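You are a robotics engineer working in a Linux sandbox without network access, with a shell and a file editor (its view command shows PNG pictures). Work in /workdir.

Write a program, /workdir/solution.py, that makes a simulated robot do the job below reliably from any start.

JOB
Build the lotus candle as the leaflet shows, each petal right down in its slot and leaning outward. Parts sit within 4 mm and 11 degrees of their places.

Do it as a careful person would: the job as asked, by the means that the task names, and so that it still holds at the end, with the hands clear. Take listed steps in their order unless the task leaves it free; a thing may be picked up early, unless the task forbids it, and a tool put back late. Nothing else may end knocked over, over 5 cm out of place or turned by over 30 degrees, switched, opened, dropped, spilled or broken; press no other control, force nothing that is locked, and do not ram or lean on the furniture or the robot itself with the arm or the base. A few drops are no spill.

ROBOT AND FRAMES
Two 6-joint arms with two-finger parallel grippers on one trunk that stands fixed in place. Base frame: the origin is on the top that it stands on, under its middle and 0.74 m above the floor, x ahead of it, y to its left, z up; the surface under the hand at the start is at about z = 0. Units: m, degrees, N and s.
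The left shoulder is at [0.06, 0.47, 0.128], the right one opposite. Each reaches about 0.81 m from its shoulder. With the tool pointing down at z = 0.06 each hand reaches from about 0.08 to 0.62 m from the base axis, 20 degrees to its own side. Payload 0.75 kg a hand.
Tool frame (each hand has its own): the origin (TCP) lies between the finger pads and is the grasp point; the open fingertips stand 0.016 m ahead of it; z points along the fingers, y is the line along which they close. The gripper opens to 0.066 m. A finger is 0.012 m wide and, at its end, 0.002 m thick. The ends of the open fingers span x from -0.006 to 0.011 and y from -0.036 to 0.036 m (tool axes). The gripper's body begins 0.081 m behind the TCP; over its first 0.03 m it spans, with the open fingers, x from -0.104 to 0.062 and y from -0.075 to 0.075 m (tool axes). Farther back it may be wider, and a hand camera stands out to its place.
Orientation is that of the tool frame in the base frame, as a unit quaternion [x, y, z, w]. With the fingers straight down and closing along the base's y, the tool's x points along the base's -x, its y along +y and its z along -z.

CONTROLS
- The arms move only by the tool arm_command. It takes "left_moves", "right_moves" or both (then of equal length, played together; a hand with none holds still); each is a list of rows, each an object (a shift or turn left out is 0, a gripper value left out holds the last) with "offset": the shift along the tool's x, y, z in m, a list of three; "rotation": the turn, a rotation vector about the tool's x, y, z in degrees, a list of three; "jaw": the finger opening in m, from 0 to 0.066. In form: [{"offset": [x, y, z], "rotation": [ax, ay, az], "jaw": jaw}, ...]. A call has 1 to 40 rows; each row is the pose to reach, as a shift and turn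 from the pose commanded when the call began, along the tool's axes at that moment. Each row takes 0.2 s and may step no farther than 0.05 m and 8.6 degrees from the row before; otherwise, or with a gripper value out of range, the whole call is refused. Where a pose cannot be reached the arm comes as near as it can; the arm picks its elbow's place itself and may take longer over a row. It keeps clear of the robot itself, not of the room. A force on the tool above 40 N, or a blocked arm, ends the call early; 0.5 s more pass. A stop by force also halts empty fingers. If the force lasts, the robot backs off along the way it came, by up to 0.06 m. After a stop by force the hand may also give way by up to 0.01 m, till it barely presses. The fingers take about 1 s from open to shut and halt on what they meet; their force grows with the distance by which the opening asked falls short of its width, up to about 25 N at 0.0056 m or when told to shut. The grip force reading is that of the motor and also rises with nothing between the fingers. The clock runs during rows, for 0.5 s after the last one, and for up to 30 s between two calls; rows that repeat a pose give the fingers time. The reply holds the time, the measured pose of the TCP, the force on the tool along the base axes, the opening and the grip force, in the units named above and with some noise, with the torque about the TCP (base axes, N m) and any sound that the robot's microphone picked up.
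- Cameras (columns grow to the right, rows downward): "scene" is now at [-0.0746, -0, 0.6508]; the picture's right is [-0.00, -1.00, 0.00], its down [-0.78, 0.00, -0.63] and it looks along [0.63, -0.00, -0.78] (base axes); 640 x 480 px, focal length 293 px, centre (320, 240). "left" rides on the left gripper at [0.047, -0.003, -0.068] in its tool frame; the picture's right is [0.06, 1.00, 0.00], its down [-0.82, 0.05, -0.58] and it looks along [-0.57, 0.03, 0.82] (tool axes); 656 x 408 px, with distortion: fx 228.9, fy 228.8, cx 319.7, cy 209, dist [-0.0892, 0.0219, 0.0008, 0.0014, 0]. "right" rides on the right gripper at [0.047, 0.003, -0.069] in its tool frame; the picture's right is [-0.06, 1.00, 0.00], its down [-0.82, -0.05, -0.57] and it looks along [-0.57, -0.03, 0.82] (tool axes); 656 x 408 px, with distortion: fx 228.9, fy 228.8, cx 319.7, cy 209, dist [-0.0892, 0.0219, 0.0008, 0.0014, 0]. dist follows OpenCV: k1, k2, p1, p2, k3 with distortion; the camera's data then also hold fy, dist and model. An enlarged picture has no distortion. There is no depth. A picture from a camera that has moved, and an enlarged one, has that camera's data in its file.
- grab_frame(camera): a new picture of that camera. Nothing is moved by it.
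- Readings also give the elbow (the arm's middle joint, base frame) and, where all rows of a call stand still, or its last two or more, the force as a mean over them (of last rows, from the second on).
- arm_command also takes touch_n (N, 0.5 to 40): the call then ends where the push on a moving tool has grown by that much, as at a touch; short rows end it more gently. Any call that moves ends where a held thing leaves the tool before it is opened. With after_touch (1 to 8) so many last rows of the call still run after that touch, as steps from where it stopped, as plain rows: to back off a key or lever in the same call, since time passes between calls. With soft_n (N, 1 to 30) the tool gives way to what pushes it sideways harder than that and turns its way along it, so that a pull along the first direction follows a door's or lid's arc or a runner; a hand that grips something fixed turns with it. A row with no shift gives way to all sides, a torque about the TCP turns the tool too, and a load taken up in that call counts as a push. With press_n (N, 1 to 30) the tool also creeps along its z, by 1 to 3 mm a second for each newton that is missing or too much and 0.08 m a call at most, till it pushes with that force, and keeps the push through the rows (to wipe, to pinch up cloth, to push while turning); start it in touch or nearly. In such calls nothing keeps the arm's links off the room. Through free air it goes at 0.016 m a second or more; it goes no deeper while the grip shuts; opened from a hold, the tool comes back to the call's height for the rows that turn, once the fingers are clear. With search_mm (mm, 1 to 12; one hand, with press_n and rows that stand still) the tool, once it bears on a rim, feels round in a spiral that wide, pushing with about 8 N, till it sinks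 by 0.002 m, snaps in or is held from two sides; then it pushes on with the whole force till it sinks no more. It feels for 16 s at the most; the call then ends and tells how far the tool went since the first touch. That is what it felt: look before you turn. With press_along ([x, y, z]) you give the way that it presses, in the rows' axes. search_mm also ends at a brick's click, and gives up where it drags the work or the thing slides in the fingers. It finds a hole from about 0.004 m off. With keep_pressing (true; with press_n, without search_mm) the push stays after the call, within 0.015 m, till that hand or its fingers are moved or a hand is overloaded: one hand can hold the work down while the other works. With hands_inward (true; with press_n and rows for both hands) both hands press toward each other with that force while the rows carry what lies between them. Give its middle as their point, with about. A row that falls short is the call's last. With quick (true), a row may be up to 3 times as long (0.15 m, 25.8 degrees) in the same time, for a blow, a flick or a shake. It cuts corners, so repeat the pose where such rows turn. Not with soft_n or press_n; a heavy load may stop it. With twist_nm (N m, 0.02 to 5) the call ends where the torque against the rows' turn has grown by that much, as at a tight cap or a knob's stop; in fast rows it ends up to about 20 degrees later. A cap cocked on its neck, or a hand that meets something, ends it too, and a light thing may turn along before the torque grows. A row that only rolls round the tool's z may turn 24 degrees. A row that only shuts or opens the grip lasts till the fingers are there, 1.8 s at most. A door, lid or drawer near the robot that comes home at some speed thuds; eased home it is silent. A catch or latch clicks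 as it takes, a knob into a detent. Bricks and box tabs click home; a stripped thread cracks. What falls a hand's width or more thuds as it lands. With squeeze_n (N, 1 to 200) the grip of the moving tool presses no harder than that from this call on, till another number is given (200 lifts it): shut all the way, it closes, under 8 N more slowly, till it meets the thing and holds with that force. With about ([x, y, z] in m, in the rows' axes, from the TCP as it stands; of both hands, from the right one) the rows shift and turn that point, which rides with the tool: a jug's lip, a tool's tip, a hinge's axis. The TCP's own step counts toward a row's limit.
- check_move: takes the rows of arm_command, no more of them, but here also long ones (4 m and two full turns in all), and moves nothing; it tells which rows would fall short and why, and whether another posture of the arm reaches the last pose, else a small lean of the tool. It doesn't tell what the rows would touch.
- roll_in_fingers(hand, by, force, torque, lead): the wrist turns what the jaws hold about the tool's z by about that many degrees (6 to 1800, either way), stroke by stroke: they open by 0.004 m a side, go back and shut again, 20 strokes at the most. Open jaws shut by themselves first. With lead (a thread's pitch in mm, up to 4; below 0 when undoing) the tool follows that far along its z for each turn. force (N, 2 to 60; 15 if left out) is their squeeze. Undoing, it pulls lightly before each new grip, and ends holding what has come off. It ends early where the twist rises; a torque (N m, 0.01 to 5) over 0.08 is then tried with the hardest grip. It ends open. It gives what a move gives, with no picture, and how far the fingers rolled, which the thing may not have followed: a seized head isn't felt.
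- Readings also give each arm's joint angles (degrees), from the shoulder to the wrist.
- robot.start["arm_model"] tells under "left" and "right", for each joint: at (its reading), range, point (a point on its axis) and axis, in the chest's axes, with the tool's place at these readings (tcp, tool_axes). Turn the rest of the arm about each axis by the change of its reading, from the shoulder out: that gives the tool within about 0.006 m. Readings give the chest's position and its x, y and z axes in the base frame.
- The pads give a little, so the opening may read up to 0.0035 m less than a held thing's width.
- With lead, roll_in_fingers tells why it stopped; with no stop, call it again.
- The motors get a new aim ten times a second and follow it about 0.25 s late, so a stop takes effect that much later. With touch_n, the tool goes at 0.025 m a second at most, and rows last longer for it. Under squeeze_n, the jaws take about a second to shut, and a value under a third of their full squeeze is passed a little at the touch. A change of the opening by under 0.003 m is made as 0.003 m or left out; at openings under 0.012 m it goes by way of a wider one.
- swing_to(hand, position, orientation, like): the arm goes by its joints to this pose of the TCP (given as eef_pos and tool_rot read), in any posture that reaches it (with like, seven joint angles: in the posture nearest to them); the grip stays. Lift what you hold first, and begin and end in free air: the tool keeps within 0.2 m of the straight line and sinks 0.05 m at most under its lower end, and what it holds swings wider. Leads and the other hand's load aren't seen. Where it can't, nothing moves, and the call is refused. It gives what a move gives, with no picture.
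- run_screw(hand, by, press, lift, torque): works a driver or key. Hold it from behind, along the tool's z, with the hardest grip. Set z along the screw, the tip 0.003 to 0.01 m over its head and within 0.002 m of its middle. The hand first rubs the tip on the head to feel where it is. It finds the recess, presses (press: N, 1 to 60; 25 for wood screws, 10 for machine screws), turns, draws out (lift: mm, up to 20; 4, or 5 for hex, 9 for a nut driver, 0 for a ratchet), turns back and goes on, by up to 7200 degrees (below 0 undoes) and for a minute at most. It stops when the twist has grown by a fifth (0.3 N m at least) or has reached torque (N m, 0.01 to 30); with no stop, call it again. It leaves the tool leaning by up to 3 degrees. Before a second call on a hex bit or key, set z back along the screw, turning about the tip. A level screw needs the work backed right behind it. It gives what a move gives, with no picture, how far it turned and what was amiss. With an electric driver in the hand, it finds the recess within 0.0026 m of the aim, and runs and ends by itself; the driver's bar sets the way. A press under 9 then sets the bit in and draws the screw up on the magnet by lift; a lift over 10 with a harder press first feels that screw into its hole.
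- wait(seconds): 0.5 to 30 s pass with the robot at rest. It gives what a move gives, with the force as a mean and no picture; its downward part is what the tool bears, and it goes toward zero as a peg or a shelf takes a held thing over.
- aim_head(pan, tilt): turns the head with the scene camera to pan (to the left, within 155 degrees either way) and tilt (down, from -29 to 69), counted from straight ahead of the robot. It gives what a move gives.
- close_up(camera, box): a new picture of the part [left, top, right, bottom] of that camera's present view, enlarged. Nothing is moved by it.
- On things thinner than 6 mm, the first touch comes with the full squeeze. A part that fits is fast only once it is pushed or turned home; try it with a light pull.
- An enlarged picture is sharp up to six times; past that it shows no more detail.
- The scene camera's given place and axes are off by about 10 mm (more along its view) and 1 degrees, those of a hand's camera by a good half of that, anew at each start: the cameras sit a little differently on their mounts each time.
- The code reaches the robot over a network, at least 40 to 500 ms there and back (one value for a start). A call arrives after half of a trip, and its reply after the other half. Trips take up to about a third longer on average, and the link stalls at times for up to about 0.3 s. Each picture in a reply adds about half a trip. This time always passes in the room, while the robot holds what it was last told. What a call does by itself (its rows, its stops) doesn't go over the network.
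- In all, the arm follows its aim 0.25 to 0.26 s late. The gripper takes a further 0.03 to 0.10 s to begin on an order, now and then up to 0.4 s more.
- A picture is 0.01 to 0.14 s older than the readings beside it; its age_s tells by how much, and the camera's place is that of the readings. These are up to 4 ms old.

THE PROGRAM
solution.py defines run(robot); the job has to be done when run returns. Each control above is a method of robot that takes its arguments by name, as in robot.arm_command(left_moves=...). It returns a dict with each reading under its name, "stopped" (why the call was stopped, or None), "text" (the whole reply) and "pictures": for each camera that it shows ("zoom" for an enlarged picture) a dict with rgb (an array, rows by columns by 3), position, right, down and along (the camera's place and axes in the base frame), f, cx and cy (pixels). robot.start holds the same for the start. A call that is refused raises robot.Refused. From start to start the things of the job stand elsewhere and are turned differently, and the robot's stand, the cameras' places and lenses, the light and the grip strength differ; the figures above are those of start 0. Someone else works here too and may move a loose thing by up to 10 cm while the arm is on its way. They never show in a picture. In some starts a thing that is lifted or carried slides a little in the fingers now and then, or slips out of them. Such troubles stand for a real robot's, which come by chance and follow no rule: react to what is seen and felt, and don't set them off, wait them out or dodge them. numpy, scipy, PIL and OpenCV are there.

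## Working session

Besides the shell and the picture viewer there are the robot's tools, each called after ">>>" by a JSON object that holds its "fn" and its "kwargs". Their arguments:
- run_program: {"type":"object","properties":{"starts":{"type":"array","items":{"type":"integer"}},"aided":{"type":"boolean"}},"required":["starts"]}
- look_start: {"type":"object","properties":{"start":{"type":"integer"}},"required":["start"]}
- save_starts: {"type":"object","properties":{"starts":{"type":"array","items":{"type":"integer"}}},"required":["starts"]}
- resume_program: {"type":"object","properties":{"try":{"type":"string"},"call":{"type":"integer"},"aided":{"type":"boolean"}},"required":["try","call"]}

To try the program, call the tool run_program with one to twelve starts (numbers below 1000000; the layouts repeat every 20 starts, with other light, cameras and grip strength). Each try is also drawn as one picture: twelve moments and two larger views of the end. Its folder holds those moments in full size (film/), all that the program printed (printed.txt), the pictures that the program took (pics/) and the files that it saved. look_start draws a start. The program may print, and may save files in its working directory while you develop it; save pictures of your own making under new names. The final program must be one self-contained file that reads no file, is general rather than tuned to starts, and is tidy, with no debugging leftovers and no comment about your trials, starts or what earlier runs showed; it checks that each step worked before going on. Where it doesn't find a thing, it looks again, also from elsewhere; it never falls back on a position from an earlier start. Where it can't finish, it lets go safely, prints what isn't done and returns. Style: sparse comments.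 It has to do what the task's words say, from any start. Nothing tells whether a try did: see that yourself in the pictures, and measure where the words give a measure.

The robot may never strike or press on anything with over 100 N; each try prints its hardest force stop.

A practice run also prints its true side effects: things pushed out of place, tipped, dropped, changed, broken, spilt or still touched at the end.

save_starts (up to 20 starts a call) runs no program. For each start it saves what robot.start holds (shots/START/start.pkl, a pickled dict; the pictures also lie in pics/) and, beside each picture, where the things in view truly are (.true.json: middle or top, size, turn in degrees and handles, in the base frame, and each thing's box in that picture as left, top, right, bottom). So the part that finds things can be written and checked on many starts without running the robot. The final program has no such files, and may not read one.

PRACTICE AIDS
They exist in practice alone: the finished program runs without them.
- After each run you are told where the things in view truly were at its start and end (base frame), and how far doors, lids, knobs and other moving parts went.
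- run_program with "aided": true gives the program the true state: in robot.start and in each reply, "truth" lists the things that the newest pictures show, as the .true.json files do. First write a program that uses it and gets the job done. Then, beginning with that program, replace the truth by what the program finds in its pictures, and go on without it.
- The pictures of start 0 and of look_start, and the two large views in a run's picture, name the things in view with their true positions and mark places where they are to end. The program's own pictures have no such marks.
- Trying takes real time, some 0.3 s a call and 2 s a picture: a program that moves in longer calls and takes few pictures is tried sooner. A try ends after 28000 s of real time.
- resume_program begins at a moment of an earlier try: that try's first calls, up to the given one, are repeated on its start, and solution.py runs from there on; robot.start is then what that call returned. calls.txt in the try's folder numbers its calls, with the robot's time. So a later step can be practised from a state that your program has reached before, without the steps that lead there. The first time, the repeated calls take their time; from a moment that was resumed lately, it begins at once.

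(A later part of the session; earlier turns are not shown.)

View /workdir/runs/043_start129/film.png

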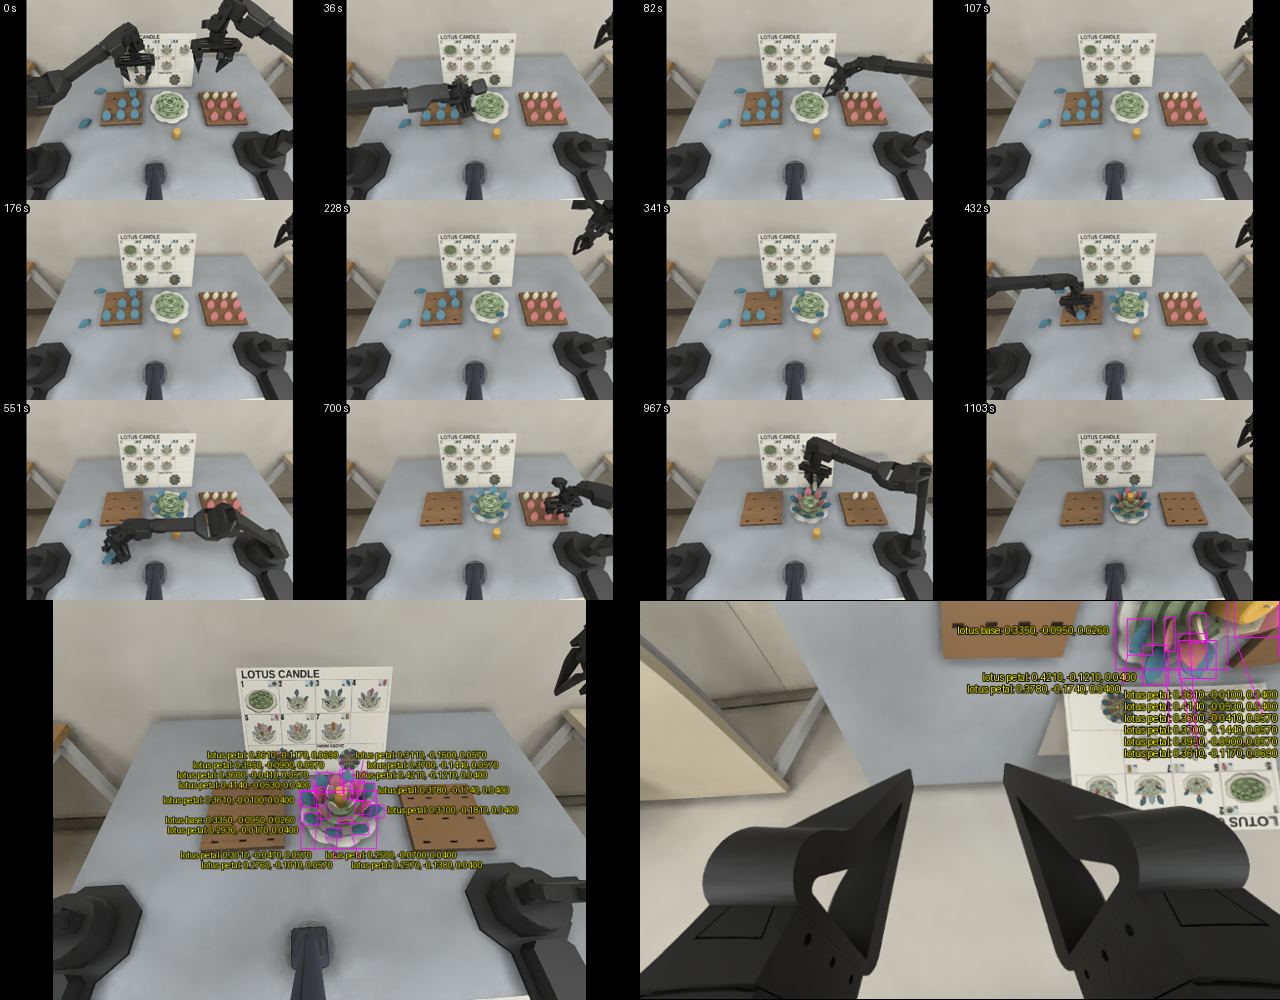

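```bash
cd /workdir && ls runs/043_start129 runs/043_start129/film; cat src/room.py
```

```text
runs/043_start129:
calls.txt
film
film.png
pics
printed.txt
solution.py

runs/043_start129/film:
00_0s.png
01_36s.png
02_82s.png
03_107s.png
04_176s.png
05_228s.png
06_341s.png
07_432s.png
08_551s.png
09_700s.png
10_967s.png
11_1103s.png


# ---------------------------------------------------------------- the hand and what it must clear

FINGER = stack([(16, -4, 8, 0, 2), (0, -8.5, 12.5, 0.8, 8), (-38, -26, 23, 3, 25), (-50, -31, 31, 3, 29),
                (-70, -27, 27, 3, 33)])
FINGER_POINTS = surface(FINGER, 5.5 * MM)
HAND_POINTS = np.vstack([surface(stack([(low, *plan), (high, *plan)]), 10 * MM) for low, high, *plan in [
    (-104, -68, -41, 35, -81, 81), (-100, -65, 35, 67, -16, 16), (-140, -92, -112, -41, -30, 30),
    (-240, -104, -38, 38, -38, 38)]])
PAD_MIDDLE, FINGERTIP = 2 * MM, 16 * MM


def both_sides(points, opening):
    points = points + [0, opening / 2, 0]
    return np.stack([points, points * [1, -1, 1]])


def finger_points(opening):
    return both_sides(FINGER_POINTS, opening).reshape(-1, 3)


class Part:
    """A petal or the candle. It stands in a rack or in a slot of the base, or else it is loose."""

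    def __init__(self, shape, pose, racked=False):
        self.shape, self.pose, self.racked = shape, pose, racked
        self.slot = None
        self.examined = False
        self.failures = 0

    @property
    def middle(self):
        return apply(self.pose, self.shape.middle)

    @property
    def sunk(self):
        return self.racked or self.slot is not None


class Heights:
    """The top of whatever stands at each millimetre of the table."""

    corner = np.array([-0.3, -0.85])
    size = np.array([1200, 1700])

    def __init__(self, grid=None):
        self.grid = np.zeros(self.size[::-1], np.float32) if grid is None else grid

    def cells(self, points):
        return ((points[..., :2] - self.corner) / MM + 0.5).astype(np.int32).clip(0, self.size - 1)

    def at(self, points):
        cells = self.cells(np.asarray(points))
        return self.grid[cells[..., 1], cells[..., 0]]

    def clearance(self, points):
        return (points[..., 2] - self.at(points)).min(-1)

    def grown(self, margin):
        size = 2 * int(margin / MM) + 1
        grid = cv2.dilate(self.grid, np.ones((size, size), np.uint8))
        return Heights(grid + np.float32(margin) * (grid > 0))

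    def window(self, cells, rim):
        low, high = np.maximum(cells.min(0) - rim, 0), cells.max(0) + rim + 1
        return self.grid[low[1]:high[1], low[0]:high[0]], cells - low

    def add_prism(self, outline, top):
        window, cells = self.window(self.cells(outline), 0)
        np.maximum(window, cv2.fillConvexPoly(np.zeros_like(window), cells, top), out=window)

    def add_points(self, points, grow):
        window, cells = self.window(self.cells(points), grow)
        layer = np.zeros_like(window)
        np.maximum.at(layer, (cells[:, 1], cells[:, 0]), points[:, 2] + grow * MM)
        np.maximum(window, cv2.dilate(layer, disc(grow)), out=window)


class Room:
    def __init__(self, shoulders):
        self.shoulders = shoulders
        self.base = self.leaflet = None
        self.racks, self.parts, self.wedged = [], [], []
        self.vain = []  # tool poses not to be tried again, each with the turn that counts as the same
        self.clutter = 62 * MM

    @property
    def seated(self):
        return {part.slot: part for part in self.parts if part.slot}

    def seat(self, slot, base=None):
        """Where the foot of a part belongs."""
        return (self.base if base is None else base) @ slot_pose(*slot) @ shift(z=-SHAPES[slot[0]].depth)

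    @staticmethod
    def sits(pose, seat, height):
        """Whether a part stands upright in that seat, at most that far above it."""
        miss = inv(seat) @ pose
        return norm(miss[:2, 3]) < 3 * MM and -4 * MM < miss[2, 3] < height and tilt(miss) < 9 * DEG

    def is_vain(self, tool):
        return any(norm((tool - other)[:3, 3]) < 7 * MM and gap(tool, other)[1] < turned for other, turned in self.vain)

    def over_base(self, point, beyond=0.0):
        return norm((point - self.base[:3, 3])[:2]) < TIERS[0][0] + beyond

    def strays(self, without=None):
        """The parts that lie loose on the base or wedged against it, topmost first."""
        loose = [part for part in self.parts if not part.sunk and part is not without
                 and (self.over_base(part.middle) or any(norm(part.middle - spot) < 0.02 for spot in self.wedged))]
        return sorted(loose, key=lambda part: -part.middle[2])

    def free_slots(self, kind):
        return [(kind, i) for i in range(RINGS[kind][0] if kind in RINGS else 1) if (kind, i) not in self.seated]

    def slot_of(self, part):
        for slot in self.free_slots(part.shape.kind):
            facing = slot[0] == "wax" or gap(self.seat(slot), part.pose)[1] < 10 * DEG
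            if facing and self.sits(part.pose, self.seat(slot), 2 * MM):
                return slot
        return None

    @staticmethod
    def settled(part, pose):
        """The pose, brought down or up onto the table or a rack where it nearly lies on one."""
        if part.sunk:
            return pose
        lowest = apply(pose, part.shape.corners)[..., 2].min()
        level = min((0.0, RACK_TOP), key=lambda z: abs(z - lowest))
        return moved(pose, [0, 0, level - lowest]) if abs(level - lowest) < 3.5 * MM else pose

    def behind_leaflet(self, points):
        """How far the points lie behind the plane of the leaning leaflet."""
        if self.leaflet is None:
            return np.full(np.shape(points)[:-1], -NEVER)
        normal = unit(np.cross([0, 1, 0], LEAFLET.corners[1, 0] - LEAFLET.corners[0, 0]))
        return apply(inv(self.leaflet), points) @ normal

    def out_from_under(self, points):
        """The sideways shift that frees these points from under the leaflet."""
        behind = points[self.behind_leaflet(points) > 4 * MM]
        if not len(behind):
            return np.zeros(3)
        x, y, _ = apply(inv(self.leaflet), behind).T
        back, half, _ = LEAFLET.corners[1, 2]
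        far = half + 10 * MM - np.abs(y).min() if x.min() < back + 0.02 else 0.0
        return self.leaflet[:3, 1] * np.sign(y.mean()) * max(far, 0.0)

    def move_base(self, base):
        for part in self.seated.values():
            part.pose = base @ inv(self.base) @ part.pose
        self.base = base

    def floor(self, grow=2 * MM):
        """Heights of what a part may lie on, widened by grow."""
        heights = Heights()
        for radius, top in TIERS:
            heights.add_prism(apply(self.base, circle(48) * (radius + grow)), top)
        hole = heights.cells(apply(self.base, circle(24) * (HOLE_RADIUS + MM - grow)))
        cv2.fillConvexPoly(heights.grid, hole, TIERS[-1][1] - Candle.depth)
        for rack in self.racks:
            heights.add_prism(apply(rack, RACK.corners[0] + np.sign(RACK.corners[0]) * grow), RACK_TOP)
        for radius, top in [(55 * MM, 0.12), (34 * MM, 1.0)]:
            heights.add_prism(circle(24) * (radius + grow), top)
        for shoulder in self.shoulders:
            heights.add_prism(apply(rz(22.5 * DEG), circle(8) * (112 * MM + grow)) + shoulder, 14 * MM)
            heights.add_prism(stack([(0, -260, 0, -70, 70)])[0] + shoulder, 0.08)
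            for radius, top in [(70 * MM, 0.09), (48 * MM, 0.2)]:
                heights.add_prism(circle(24) * (radius + grow) + shoulder, top)
        return heights

    def fixtures(self, grow=2 * MM):
        """Heights of the floor and the leaflet; until the table has been surveyed, clutter may stand all over it."""
        heights = Heights(np.maximum(self.floor(grow).grid, self.clutter, dtype=np.float32))
        back, half, top = LEAFLET.corners[1, 2]
        for share in np.linspace(0.01, 1, 60) if self.leaflet is not None else []:
            plan = np.array([[x, half + 2 * grow, 0] for x in (share * back - 10 * MM - 2 * grow, back + 0.02)])
            heights.add_prism(apply(self.leaflet, np.vstack([plan, plan[::-1] * [1, -1, 1]])), share * top + grow)
        return heights

    def heights(self, without=None, grow=2 * MM):
        """Heights of everything. With no margin asked for, seated parts may be brushed, as they have play."""
        heights = self.fixtures(grow)
        for part in self.parts:
            if part is not without:
                doubt = 0 if part.slot or part.examined else 2
                give = 4 * MM if part.slot and not grow else 0.0
                heights.add_points(apply(part.pose, part.shape.skin) - [0, 0, give], max(round(grow / MM), 1) + doubt)
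                if part.shape.kind == "wax":
                    heights.add_points(apply(part.pose, [[0, 0, part.shape.height + 10 * MM]]), 5)
        return heights
```

```bash
cd /workdir && grep -n "HOLE_RADIUS\|^TIERS\|^RINGS" src/base.py | head -5; sed 's/out.append(.*/out.append(np.round(m[:3,3]*1e3,1).tolist() if part.shape.kind=="wax" else "")/; s/print(d.split.*/print(d.split("start")[1], out[-1], np.round((inv(f.pose)@v.pose)[:3,3],2))/' meas.py > m3.py && python m3.py 043; grep -n "x[0-9].py\|^def \|^class " src/x1.py; cat src/x1.py
```

```text
5:RINGS = {"blue": (8, 69 * MM, 26 * MM, 22.5 * DEG), "pink": (6, 47 * MM, 39 * MM, 0.0),
7:TIERS = [(109 * MM, 9 * MM), (80.8 * MM, 26 * MM), (58 * MM, 39 * MM), (36 * MM, 52 * MM)]
10:HOLE_RADIUS = 16.4 * MM
40:        walls = np.vstack([apply(T, mouth) for T in poses] + [circle(32) * HOLE_RADIUS + [0, 0, TIERS[-1][1]]])
120 [0.4, -1.4, 2.4] [ 0.05 -0.43  0.67]
121 [0.9, -1.0, 2.2] [-0.01 -0.36  0.64]
122 [-0.7, -1.8, 2.0] [-0.05 -0.4   0.64]
123 [-0.5, -0.6, 2.4] [-0.1  -0.36  0.62]
124 [0.8, -1.6, 2.0] [ 0.06 -0.41  0.64]
125 [-1.0, -1.0, 1.6] [ 0.   -0.43  0.64]
126 [0.4, -1.0, 2.4] [ 0.03 -0.43  0.67]
127 [-0.3, -1.6, 2.3] [-0.02 -0.38  0.64]
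128 [0.8, -2.2, 2.3] [ 0.01 -0.38  0.62]
129 [-1.2, -1.7, 2.7] [-0.13 -0.4   0.64]
6:def xfollow(self, *legs, **k):
26:def xseat(self, *a):


# ---- experiment: let parts fall on the way
_follow = Arm.follow
X = {}
def xfollow(self, *legs, **k):
    j = JOB[0]
    if not X:
        rng = X['rng'] = np.random.default_rng(int(abs(sum(j.link.robot.start['left_eef_pos'])) * 1e6) + int(j.link.robot.start['pictures']['scene']['rgb'].sum()))
        X['at'] = {int(n) for n in (rng.integers(0, 8), rng.integers(8, 11), rng.integers(11, 14), rng.integers(14, 18))}
    n = len(j.room.seated)
    if j.held and j.held.arm is self and j.seating_now and n in X['at']:
        X['at'].remove(n); j.seating_now = False
        pts = []
        for path, pace in legs: pts += timed(self.kin, [pts[-1] if pts else self.q] + list(path), pace)
        rows = min(max(int(len(pts) * X['rng'].uniform(.15, 1.1)), 1), len(pts))
        _follow(self, (pts[:rows], min(l[1] for l in legs)))
        P = self.pose @ inv(j.held.grip.pose)
        _print('DROP', j.held.part.shape.kind, n, np.round(P[:3, 3] * 1e3), 'from base %.0f' % (norm((P - j.room.base)[:2, 3]) * 1e3))
        say('DROP'); self.set_jaw(j.held.grip.opening); self.set_jaw(0.0)
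        self.lose_command('dropped')
    return _follow(self, *legs, **k)
Arm.follow = xfollow
Job.seating_now = None
_seat = Job.seat
def xseat(self, *a):
    self.seating_now = True
    try: return _seat(self, *a)
    finally: self.seating_now = None
Job.seat = xseat
```

```bash
cd /workdir && cat rr.py && cat t49.py && cat dv.sh && cat src/dev.py && ls runs | grep 042
```

```text
# helpers: rebuild room/arms from a logged run
from lib import *
import glob,collections,time
globals().update(load('geo','kin','view','base','shape','room','find','arm','calib','plan','route','eyes'))
from mont import mont
def getlog(run): return pickle.load(open(glob.glob(f'/workdir/runs/{run}*/log.pkl')[0],'rb'))
def getview(e):
    p=dict(e['p']);p['rgb']=cv2.imdecode(p['rgb'],1)[...,::-1].copy();v=View(p,e['view'],e['cast'])
    if 'covered' in e: v.covered=cv2.imdecode(e['covered'],0)
    return v,p['rgb']
class R: pass
def mkarms(s,d=None):
    r=R();r.start=pickle.load(open(f'/workdir/shots/{s%20}/start.pkl','rb'));link=Link(r);arms=[Arm(link,h) for h in('left','right')]
    if d:
        for a in arms: a.offset,a.mount,a.cast=d['arms'][a.side][:3]
    return arms
def mkroom(e,arms):
    room=Room([a.kin.shoulder*[1,1,0] for a in arms]);room.base,room.racks,room.leaflet=e['base'],list(e['racks']),e['leaflet'];room.clutter=0.
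    for k,P,rk,sl,ex in e['parts']:
        p=Part(SHAPES[k],P,rk);p.slot,p.examined=sl,ex;room.parts.append(p)
    return room
def sh(T): return '[%.1f %.1f %.1f|%.1f %.1f %.1f]' % (*(T[:3, 3] * 1e3), *(Rotation.from_matrix(T[:3, :3]).as_euler('ZYX') / DEG))
from rr import *
import sys
def one(run):
    d=getlog(run);arms=mkarms(int(run.split('start')[1]),d);room=mkroom(d['room'],arms);out=[run]
    for kind,before in (('blue',[]),('pink',['blue']),('white',['blue','pink'])):
        row=[]
        for i in range(NEEDED[kind]):
            r=[]
            for full in (False,True):
                room.parts=[]
                for k in before+[kind]*full:
                    for j in range(NEEDED[k]):
                        if (k,j)!=(kind,i):
                            p=Part(SHAPES[k],room.seat((k,j))@ry(2*DEG));p.slot=(k,j);room.parts.append(p)
                P=Planner(room,arms,True)
                r.append(min([round(g.pitch/DEG) for g in SEATING_GRIPS[kind] if g.cost<1.1 and g.cost!=1 for a in arms if P.seating(a,g,(kind,i))[0]<NEVER]+[99]))
            row.append('%d/%d'%tuple(r))
        out.append(' '.join(row))
    return ' | '.join(out)
if __name__=='__main__':
    from multiprocessing import Pool
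    ds=sorted(d.split('/')[-1] for r in sys.argv[1:] for d in glob.glob(f'/workdir/runs/{r}_*'))
    with Pool(2) as p: print('\n'.join(p.map(one,ds,1)))
#!/bin/bash
# dv.sh RUN [from_call [lines]] : condensed dev log
awk -v f=${2:-0} '{c=$2; sub("#","",c); if (c+0>=f) print}' runs/$1/dev.txt | grep -v "glide miss\| cal \|jaw [1-9]\|v[0-9]* base 0.[5-9]\|v[0-9]* part \(0.[7-9]\|1\)\|sits True" | cut -c1-${4:-170} | head -${3:-80}


# ---- development only
import pickle, time, traceback, warnings
warnings.simplefilter("ignore")
LOG = []
def _sh(T):
    return '[%.1f %.1f %.1f|%.1f %.1f %.1f]' % (*(T[:3, 3] * 1e3), *(Rotation.from_matrix(T[:3, :3]).as_euler('ZYX') / DEG))
def _shv(T):
    v = to_vector(T); return '[%.1f %.1f %.1f|%.1f %.1f %.1f]' % (*(v[:3] * 1e3), *(v[3:] / DEG))
OUT = []
JOB = []
def say(*a):
    j = JOB[0]
    OUT.append('%6.1f #%d ' % (j.link.reading['time_s'], CALLS[0]) + ' '.join(str(x) for x in a))
CALLS = [0]
_print = print
def print(*a):
    say('>>', *a)
    if 'seated (' not in a[0]: _print(*a)
def wrap_method(cls, name, after=None, before=None):
    old = getattr(cls, name)
    def new(self, *a, **k):
        if before: before(self, *a, **k)
        t = time.process_time()
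        r = old(self, *a, **k)
        if after: after(self, r, time.process_time() - t, *a, **k)
        return r
    setattr(cls, name, new)
def _call(self, r, t, name, **k):
    CALLS[0] += 1
    snd = [l for l in r.get('text', '').split('\n') if any(w in l.lower() for w in ('sound', 'heard', 'short', 'reach', 'thud'))]
    if r.get('stopped') or snd: say('CALL', name, r.get('stopped'), snd)
wrap_method(Link, 'call', _call)
_vinit = View.__init__
def _view(self, picture, *a, **k):
    _vinit(self, picture, *a, **k)
    self.n = len(LOG)
    p = dict(picture); p['rgb'] = cv2.imencode('.jpg', picture['rgb'][..., ::-1], [1, 96])[1]
    LOG.append(dict(p=p, view=self.pose, cast=self.cast, call=CALLS[0], room=_room(JOB[0].room), fits=[]))
View.__init__ = _view
def _room(r):
    return dict(base=r.base, leaflet=r.leaflet, racks=list(r.racks), parts=[(p.shape.kind, p.pose, p.racked, p.slot, p.examined) for p in r.parts])
def _hand(self, v, t, arm, *a, **k):
    LOG[v.n].update(covered=cv2.imencode('.png', v.covered)[1], side=arm.side, tool=arm.pose, opening=arm.opening)
wrap_method(Eyes, 'hand', _hand)
def _fp(self, f, t, v, part, prior, *a, **k):
    if 'side' not in LOG[v.n]: return
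    LOG[v.n]['fits'].append((part.shape.kind, f.pose)); C = shift(*part.shape.middle)
    say('  v%d part %.2f n%d' % (v.n, f.score, f.count), _shv(inv(part.pose @ C) @ f.pose @ C))
wrap_method(Eyes, 'fit_part', _fp)
def _fs(self, f, t, v, *a, **k):
    LOG[v.n]['fits'].append(('base', f.pose)); say('  v%d base %.2f n%d' % (v.n, f.score, f.count), _shv(inv(self.room.base) @ f.pose))
wrap_method(Eyes, 'fit_slots', _fs); wrap_method(Eyes, 'fit_flower', _fs)
def _add(self, r, t, arm, v, f): say('  v%d cal %s %.2f' % (v.n, arm.side, f.score), np.round(arm.offset / DEG, 1), 'misfit %.1f' % np.median(self.misfits()))
wrap_method(Calibration, 'add', _add)
wrap_method(Job, 'calibrate', lambda s, r, t: say('calibrated', r, _sh(s.room.base)))
wrap_method(Eyes, 'survey', lambda s, r, t: say('survey %.0fs v%d' % (t, len(LOG) - 1), len(s.room.racks), ' '.join('%s%s(%d,%d)' % (p.shape.kind[:2], 'R' if p.racked else 'L', *(p.middle[:2] * 1e3)) for p in s.room.parts if not p.slot), 'seated', len(s.room.seated)))
def _id(s, r, t, views, *a):
    if r: [LOG[v.n]['fits'].append((r.shape.kind, r.pose)) for v in views]
    say('identify %.0fs' % t, [v.n for v in views], r and (_sh(r.pose), r.racked))
wrap_method(Eyes, 'identify', _id)
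wrap_method(Finder, 'part_at', lambda s, r, t, a, views, e: len(views) > 1 and say('   part_at %.2f' % r[1]))
wrap_method(Planner, 'next_hop', lambda s, h, t, *a: say('plan %.0fs' % t, h and 'w%d %s %s %s->%s p%d k%.1f c%.1f open%d' % (h.grip.width * 1e3, h.arm.side, 'R' if h.part.racked else 'L', _sh(h.source), h.slot or ('table', h.goal), h.grip.pitch / DEG, h.grip.cost, h.cost, (h.grip.opening - h.grip.width) * 1e3 + .5)))
def _sj(s, r, t, o, **k): say('  jaw %.1f -> %.1f' % (o * 1e3, s.opening * 1e3))
wrap_method(Arm, 'set_jaw', _sj)
def _gl(s, r, t, goal, *a, **k):
    e = (s.pose - goal)[:3, 3] * 1e3
    if norm(e) > 1: say('  glide miss', np.round(e, 1))
wrap_method(Arm, 'glide', lambda s, r, t, goal, *a, **k: norm((s.pose - goal)[:3, 3]) > .002 and _gl(s, r, t, goal))
MOVES = []
def _f0(s, *legs, **k): MOVES.append(dict(side=s.side, start=s.q, goal=legs[-1][0][-1], pace=legs[-1][1], legs=[l[0] for l in legs], learned=s.learned.copy(), learn=k.get('learn', True), call=CALLS[0]))
wrap_method(Arm, 'follow', lambda s, r, t, *a, **k: MOVES[-1].update(end=s.q, offset=s.offset), _f0)
_sits = Room.sits
def sits(pose, seat, h):
    r = _sits(pose, seat, h)
    if norm((pose - seat)[:3, 3]) < .02: say('  sits', r, _shv(inv(seat) @ pose))
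    return r
Room.sits = staticmethod(sits)
for n in ('seat', 'lay', 'set_down', 'recover', 'search', 'follow_base', 'examine', 'push', 'make_room'):
    wrap_method(Job, n, before=lambda s, *a, n=n, **k: say(n, a[0] if n == 'seat' else _sh(a[0]) if n == 'lay' else ''))
_jinit = Job.__init__
def _job(self, robot):
    _jinit(self, robot); JOB.append(self)
Job.__init__ = _job
_run = run
def run(robot):
    try:
        _run(robot)
    except Exception:
        _print(traceback.format_exc()[-1500:])
    finally:
        j = JOB[0]; _print('time %.0f calls %d seated %d' % (j.link.reading['time_s'], CALLS[0], len(j.room.seated)))
        open('dev.txt', 'w').write('\n'.join(OUT) + '\n')
        pickle.dump(dict(log=LOG, moves=MOVES, room=_room(j.room), arms={a.side: (a.offset, a.mount, a.cast) for a in j.arms}), open('log.pkl', 'wb'))
042_start202
042_start215
042_start216
042_start217
042_start218
042_start226
042_start229
042_start230
042_start233
042_start234
042_start239
042_start81
```

```bash
cd /workdir && cat t54.py; cat src/x2.py; cat src/x4.py; cat src/eyes.py
```

```text
from rr import *
import os
import re
rows=[]
for f in sorted(glob.glob('/workdir/runs/0*/dev.txt')):
    run=f.split('/')[-2]
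    if int(run[:3])<21 or not os.path.exists(f[:-7]+'log.pkl'): continue
    L=open(f).read().split('\n');d=None
    for i,l in enumerate(L):
        m=re.search(r"plan \d+s (?:w(\d+) )?(\w+) (\w) (\[.*\])->\('(blue|pink|white)', (\d)\) p(-?\d+) k([\d.]+) c([\d.]+)",l)
        if not m: continue
        seg=[]
        for x in L[i+1:i+40]:
            if ' plan ' in x or 'DROP' in x: break
            seg.append(x)
        j=[k for k,x in enumerate(seg) if 'jaw 0.0 ->' in x]
        if not j: continue
        vs=[]
        for x in seg[j[0]:]:
            mm=re.search(r' v(\d+) part',x)
            if mm and int(mm[1]) not in vs: vs.append(int(mm[1]))
            if 'left the tool' in x: vs.append(None);break
            if len(vs)==2: break
        if len(vs)<2 or vs[0] is None: continue
        d=d or getlog(run);sp=SHAPES[m[5]]
        if any(n is not None and (not d['log'][n]['fits'] or 'tool' not in d['log'][n]) for n in vs): continue
        def grip(n):
            e=d['log'][n];return inv(e['fits'][-1][1])@e['tool']
        G=grip(vs[0]);x_,z_=np.array(SECTIONS[m[5]])[:2];al=unit(np.array([x_[9]-x_[7],0,z_[9]-z_[7]]));nr=al[::-1]*[1,0,-1]
        y=G[:3,1]*np.sign(G[1,1]);inp,out=abs(y@al)/DEG,abs(y@nr)/DEG
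        if vs[1] is None: rows.append((m[5],float(m[8]),inp,out,99,99,run));continue
        C=shift(*sp.middle);a,b=gap(inv(G)@C,inv(grip(vs[1]))@C)
        rows.append((m[5],float(m[8]),inp,out,a*1e3,b/DEG,run))
pickle.dump(rows,open('v/t54.pkl','wb'))
for k in sorted({(r[1],r[0]) for r in rows}):
    for big in (0,1):
        R_=np.array([r[2:6] for r in rows if (r[1],r[0])==k and (r[3]>r[2]+2)==big*(k[0]>0) and (k[0]>0 or not big)] if k[0]>0 else [r[2:6] for r in rows if (r[1],r[0])==k and not big])
        if len(R_): print(k,len(R_),'in %.1f out %.1f'%tuple(np.median(R_[:,:2],0)),'drops',int((R_[:,2]==99).sum()),'slid>3deg',int(((R_[:,3]>3)&(R_[:,3]<99)).sum()),'med %.2f'%np.median(R_[:,3]))
print([(r[0],r[1],round(r[2]),round(r[3]),r[6][:3]+r[6][9:]) for r in rows if r[4]==99])


# ---- experiment: drop the candle on the table and go on with it alone
STEPS[:] = [[("wax", 0)]]
_follow = Arm.follow
X = {'n': 0}
def xfollow(self, *legs, **k):
    j = JOB[0]
    if j.held and j.held.arm is self and j.seating_now and X['n'] < 2:
        X['n'] += 1; j.seating_now = False
        rng = np.random.default_rng(int(abs(sum(j.link.robot.start['left_eef_pos'])) * 1e6) + X['n'])
        pl = Planner(j.room, j.arms, True)
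        spots = sorted(pl.free_spots(j.held.part), key=lambda p: norm((p - self.pose[:3, 3])[:2]))
        T = moved(self.pose, spots[0] + [0, 0, .16] - self.pose[:3, 3]) @ rx(rng.uniform(8, 20) * DEG)
        j.travel(self, self.solve(T, .01))
        _print('DROP', np.round(T[:3, 3] * 1e3))
        say('DROP'); self.set_jaw(j.held.grip.opening); self.set_jaw(0.0)
        self.lose_command('dropped')
        raise Trouble('dropped')
    return _follow(self, *legs, **k)
Arm.follow = xfollow
Job.seating_now = None
_seat = Job.seat
def xseat(self, *a):
    self.seating_now = True
    try: return _seat(self, *a)
    finally: self.seating_now = None
Job.seat = xseat
_wc = Candle.wick_contrast
def wc(self, v, T):
    r = _wc(self, v, T); say('   wick v%d %.1f' % (v.n, r), _sh(T)); return r
Candle.wick_contrast = wc


# ---- experiment: the base is not where the program thinks
X = {}
_seat = Job.seat
def xseat(self, *a):
    if not X:
        rng = X['rng'] = np.random.default_rng(int(self.link.robot.start['pictures']['scene']['rgb'].sum()))
        X['at'] = {0, int(rng.integers(1, 8)), int(rng.integers(8, 19))}
    n, rng = len(self.room.seated), X['rng']
    if n in X['at']:
        X['at'].remove(n)
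        B = self.room.base
        for _ in range(200):
            d = rng.uniform(.015, .1) * circle(36)[rng.integers(36)]
            if d[0] < .01 and abs(d[1]) < .06: break
        t = rng.uniform(-35, 35)
        _print('MOVE', n, np.round(d * 1e3), round(t)); say('MOVE', _sh(B))
        self.room.move_base(moved(B @ rz(t * DEG), d))
        return
    return _seat(self, *a)
Job.seat = xseat
wrap_method(Eyes, 'track_base', lambda s, r, t, *a: say('tracked', _sh(s.room.base)))


# ---------------------------------------------------------------- taking and reading pictures

FINGER_MASK = stack([(16, -4, 8, 0, 2), (-38, -25, 21, 3.5, 24), (-50, -29, 29, 3.5, 27)])
BALL = unit(np.array([p for p in itertools.product((-1, 0, 1), repeat=3) if any(p)], float))
NAMES = {"blue": "blue petal", "pink": "pink petal", "white": "white petal", "wax": "candle"}
NEEDED = {"blue": 8, "pink": 6, "white": 4, "wax": 1}
CLOSE = [4, 3, 2, 1, 0.6, 0.4]


@contextmanager
def covering(view, masks):
    """Hides those parts of the view for a while."""
    before = view.covered
    view.covered = before.copy()
    for mask in masks:
        view.covered |= cv2.dilate(mask, disc(3))
    try:
        yield
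    finally:
        view.covered = before


def distance_to(view, part):
    return norm(part.middle - view.pose[:3, 3])


class Flower:
    """The base and what is seated in it, as one rigid model."""

    def __init__(self, model, room):
        self.model = model
        self.members = [(part.shape, inv(room.base) @ part.pose) for part in room.seated.values()]

    def outline(self, view, pose):
        blue = [shape.rim(view, pose @ T)[1:] for shape, T in self.members if shape.kind == "blue"]
        if len(blue) < 4:
            return self.model.outline(view, pose)
        return *(np.vstack(column) for column in zip(*blue)), view.share("blue")

    def match(self, view, pose, reach, fine):
        found = []
        eye = apply(inv(pose), view.pose[:3, 3])
        with covering(view, []):
            for shape, T in sorted(self.members, key=lambda member: norm(apply(member[1], member[0].middle) - eye)):
                with shape.above(shape.depth + MM):
                    found.append(shape.match(view, pose @ T, reach, fine))
                found[-1].points = apply(T, found[-1].points)
                view.covered |= shape.mask(view, pose @ T)
            edges = self.model.match(view, pose, reach, fine)
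        for name in ("points", "normals", "weights", "targets"):
            setattr(edges, name, np.concatenate([getattr(one, name) for one in found + [edges]]))
        return edges


class Eyes:
    def __init__(self, link, room):
        self.link, self.room = link, room
        self.model = BaseModel()
        self.head = link.robot.start["pictures"]["scene"]
        self.correction = np.eye(4)
        self.cast = self.overview = None
        self.phantoms, self.doubted = [], []

    def zoom(self, camera, box):
        return self.link.call("close_up", camera=camera, box=[int(edge) for edge in box])["pictures"]["zoom"]

    def zoom_on(self, camera, picture, middle, radius):
        size = np.array(picture["rgb"].shape[1::-1])
        half = size * min(max(radius / size[1], 0.085), 0.5)
        corner = np.clip(middle - half, 0, size - 2 * half)
        return self.zoom(camera, np.r_[corner, corner + 2 * half])

    def scene(self):
        """The head camera's whole view, at twice its size."""
        h, w = np.array(self.head["rgb"].shape[:2]) // 2
        tiles = [[self.zoom("scene", [x, y, x + w, y + h]) for x in (0, w)] for y in (0, h)]
        picture = dict(tiles[0][0], rgb=np.vstack([np.hstack([tile["rgb"] for tile in row]) for row in tiles]))
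        cast = rough_cast(picture["rgb"]) if self.cast is None else self.cast
        self.overview = View(picture, given_pose(picture) @ self.correction, cast)
        return self.overview

    def scene_at(self, point, radius, arm=None):
        """The head camera's view of what lies within radius of the point, with that arm covered."""
        scene = self.overview
        ratio = self.head["f"] / scene.f
        picture = self.zoom_on("scene", self.head, scene.project(point) * ratio, radius * scene.scale(point) * ratio)
        view = View(picture, scene.pose, scene.cast)
        if arm:
            joints = [T[:3, 3] + BALL * 45 * MM for T in arm.kin.frames(arm.q)[1:5]]
            hand = apply(arm.pose, np.vstack([HAND_POINTS, finger_points(arm.opening)]))
            for points in (hand, np.vstack(joints[:2]), np.vstack(joints[1:])):
                view.cover(points)
        return view

    def hand(self, arm, point, radius, holding=False):
        """A hand camera's view of what lies within radius of the point, with the fingers covered."""
        whole = self.link.robot.start["pictures"][arm.side]
        local = apply(inv(arm.pose @ arm.mount), point)
        depth = max(local[2], 0.02)
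        ideal = local[:2] / depth
        bent = ideal / (1 - whole["dist"][0] * (ideal @ ideal))
        middle = bent * whole["f"] + [whole["cx"], whole["cy"]]
        picture = self.zoom_on(arm.side, whole, middle, radius / depth * whole["f"])
        view = View(picture, arm.pose @ arm.mount, arm.cast, arm.read)
        for finger in both_sides(FINGER_MASK.reshape(-1, 3), arm.opening):
            view.cover(apply(arm.pose, finger[finger[:, 0] > 0] if holding else finger))
        if self.room.behind_leaflet(point) * self.room.behind_leaflet(view.pose[:3, 3]) < 0:
            view.cover(apply(self.room.leaflet, LEAFLET.points))
        view.covered = cv2.dilate(view.covered, disc(2))
        return view

    def masks(self, view, parts):
        ahead = inv(view.pose)
        return [part.shape.mask(view, part.pose) for part in parts if apply(ahead, part.middle)[2] > 0.04]

    def in_front(self, view, part):
        """Masks of the other parts that hide this one or would be taken for it."""
        return self.masks(view, [other for other in self.room.parts if other is not part and (
            other.shape is part.shape or distance_to(view, other) < distance_to(view, part))])

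    def fit_part(self, view, part, prior, reaches, sunk=False):
        shape = part.shape
        with covering(view, self.in_front(view, part)), shape.above(shape.depth + MM if sunk else -1):
            fit = align(shape, [view], prior.pose, prior, reaches)
            fit.score *= min(1.0, filling(shape, view, fit.pose) / 0.7)
            fit.area = view.share(shape.kind)[shape.mask(view, fit.pose) > view.covered].sum()
        return fit

    def fit_slots(self, view):
        """The base as a hand camera sees it, by its free slots and its rim."""
        self.model.filled = set(self.room.seated)
        prior = Prior(self.room.base, [3, 3, 2], 0.5)
        with covering(view, self.masks(view, self.room.parts)):
            return align(self.model, [view], prior.pose, prior, [3, 2, 2, 1, 1, 0.6, 0.6, 0.4, 0.4])

    def fit_flower(self, view, guess, turns, reach):
        self.model.filled = set(self.room.seated)
        flower = Flower(self.model, self.room)
        tries = sorted((slide(flower, view, guess @ rz(angle * DEG), reach) for angle in turns), key=lambda t: -t[1])
        return max((align(flower, [view], pose, Prior(pose, [10, 10, 1], [0.3, 0.3, 5]), [5, 4, 3, 2, 1.5, 1, 0.6])
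                    for pose, _ in tries[:3]), key=lambda fit: fit.score)

    def base_in_place(self, arm):
        """Whether that hand's camera, or else the head's, shows the base about where it was."""
        middle = self.room.base[:3, 3] + [0, 0, 0.035]
        for look in (lambda: self.hand(arm, middle, 0.1), lambda: self.scene_at(middle, 0.13, arm)):
            fit = self.fit_flower(look(), self.room.base, [0], 5)
            if fit.score > 0.45 and fit.count > 40:
                far, turned = gap(self.room.base, levelled(fit.pose))
                if far > 2.5 * MM or turned > 1.5 * DEG:
                    self.room.move_base(levelled(fit.pose))
                return True
        return False

    def identify(self, views, shape, point):
        """The part of that shape near the point, as these hand views show it, or None."""
        room = self.room
        for i, rack in enumerate(room.racks):
            if np.abs(apply(inv(rack), point)[:2]).max() < 0.16:
                with ExitStack() as hiding:
                    for view in views:
                        hiding.enter_context(covering(view, self.masks(view, room.parts)))
                    room.racks[i] = align(RACK, views, rack, level_prior(rack, 2, 0.5), [4, 3, 2, 1.5]).pose
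        best, top = None, 0.52
        for finder in [Finder(view, shape, room, room.parts) for view in views]:
            for anchor in sorted(finder.anchors(), key=lambda anchor: norm(anchor - finder.view.project(point)))[:2]:
                part, score = finder.part_at(anchor, views, 0.85) if top < 0.7 else (None, 0.0)
                if score > top:
                    best, top = part, score
        if best and not best.racked and not room.slot_of(best):
            best.pose = room.settled(best, finder.fit(best.pose, False, True, views).pose)
        if best:
            best.pose = shape.wick_up(views, best.pose) if shape.kind == "wax" else best.pose
            best.examined = True
        return best

    def sight_base(self):
        """The scene, and the bare base as it shows there; the head turns if it must."""
        for pan in (None, 25, -25):
            if pan is not None:
                self.link.call("aim_head", pan=pan, tilt=50)
            scene = self.scene()
            spot = spot_base(scene)
            if spot is not None:
                close = self.scene_at(spot + [0, 0, 0.03], 0.125)
                fit = fit_base(self.model, close, shift(*spot), range(-90, 90, 6), 20)
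                if fit.score > 0.45:
                    scene.cast = self.cast = self.model.colour_cast(close, fit.pose)
                    scene.shares.clear()
                    return scene, fit.pose
        raise Trouble("the base is not in sight")

    def anchor(self, scene, seen, base):
        """Corrects the head camera's pose so that the base, as seen, comes to lie at its true place."""
        corrected = base @ inv(seen) @ scene.pose
        self.correction = self.correction @ inv(scene.pose) @ corrected
        scene.pose, self.room.base = corrected, base

    def track_base(self, scene):
        """Follows the base if it has been moved."""
        base = self.room.base
        fit = self.fit_flower(self.scene_at(base[:3, 3] + [0, 0, 0.04], 0.13), base, [0], 4)
        if fit.score < 0.5:
            guesses = [self.fit_flower(scene, base, range(-20, 21, 10), 120).pose[:3, 3], spot_base(scene)]
            for spot in (spot for spot in guesses if spot is not None and fit.score < 0.5):
                close = self.scene_at(spot + [0, 0, 0.04], 0.15)
                again = self.fit_flower(close, on_floor(*spot[:2], heading(base)), range(-42, 43, 6), 30)
                fit = max(fit, again, key=lambda one: one.score)
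        if fit.score < 0.35:
            raise Trouble("the base is not in sight")
        if norm(fit.pose[:2, 3] - base[:2, 3]) > 1.5 * MM or abs(wrap(heading(fit.pose) - heading(base))) > DEG:
            self.room.move_base(levelled(fit.pose))

    def still_seated(self, view):
        """Frees the slots whose parts do not show in them, or show askew."""
        for slot, part in self.room.seated.items():
            nearer = [other for other in self.room.parts if distance_to(view, other) < distance_to(view, part)]
            with covering(view, self.masks(view, nearer)):
                inside = outline_points(part.shape, view, part.pose)
                gone = view.shows(inside).mean() > 0.25 and filling(part.shape, view, part.pose) < 0.35
            if gone:
                self.room.parts.remove(part)
            elif self.doubted.count(slot) < 2 and self.askew(view, part):
                self.doubted.append(slot)
                self.room.wedged.append(part.middle)
                part.slot, part.examined = None, False

    def askew(self, view, part):
        middle = part.shape.middle
        fit = self.fit_part(view, part, Prior(part.pose, 6, 10, part.pose @ shift(*middle)), [8, 6] + CLOSE, sunk=True)
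        far = norm(view.project(middle, fit.pose) - view.project(middle, part.pose)) / view.scale(part.middle)
        return far > 4 * MM if fit.score > 0.3 else fit.score < 0.08 and fit.count > 30

    def missed(self, part):
        """How often such a part has been looked for in vain at its place."""
        return sum(other.shape is part.shape and norm(other.middle - part.middle) < 0.02 for other in self.phantoms)

    def believes(self, part, score):
        return self.missed(part) < (4 if score > 0.6 else 1)

    def adopt(self, part):
        """Adds a part that has been found; one that stands right in a free slot counts as seated."""
        part.slot = self.room.slot_of(part)
        self.room.parts.append(part)

    def survey(self):
        """Finds everything anew; the arms must be out of the way."""
        room, scene = self.room, self.scene()
        self.track_base(scene)
        room.racks = find_racks(scene) or room.racks
        if room.seated:
            self.still_seated(self.scene_at(room.base[:3, 3] + [0, 0, 0.05], 0.13))
        trusted = [part for part in room.parts if part.examined and not part.slot or part in room.strays()]
        earlier, room.parts = room.parts, list(room.seated.values())
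        for kind, shape in SHAPES.items():
            wanted = NEEDED[kind] - sum(slot[0] == kind for slot in room.seated)
            found = Finder(scene, shape, room, room.seated.values()).parts() if wanted else []
            real = [part for part, score in sorted(found, key=lambda pair: -pair[1]) if self.believes(part, score)]
            unseen = [old for old in trusted
                      if old.shape is shape and all(norm(old.middle - part.middle) > 0.02 for part in real)]
            for part in (real + unseen)[:wanted]:
                near = [old for old in earlier if old.shape is shape and norm(old.middle - part.middle) < 0.02]
                part.failures = max([old.failures for old in near], default=0)
                same = [old for old in near if old.examined and not old.slot and gap(old.pose, part.pose)[1] < 15 * DEG
                        and norm((old.middle - part.middle)[:2]) < 6 * MM]
                room.parts.append(same[0] if same else part)
        room.clutter = 0.0
```

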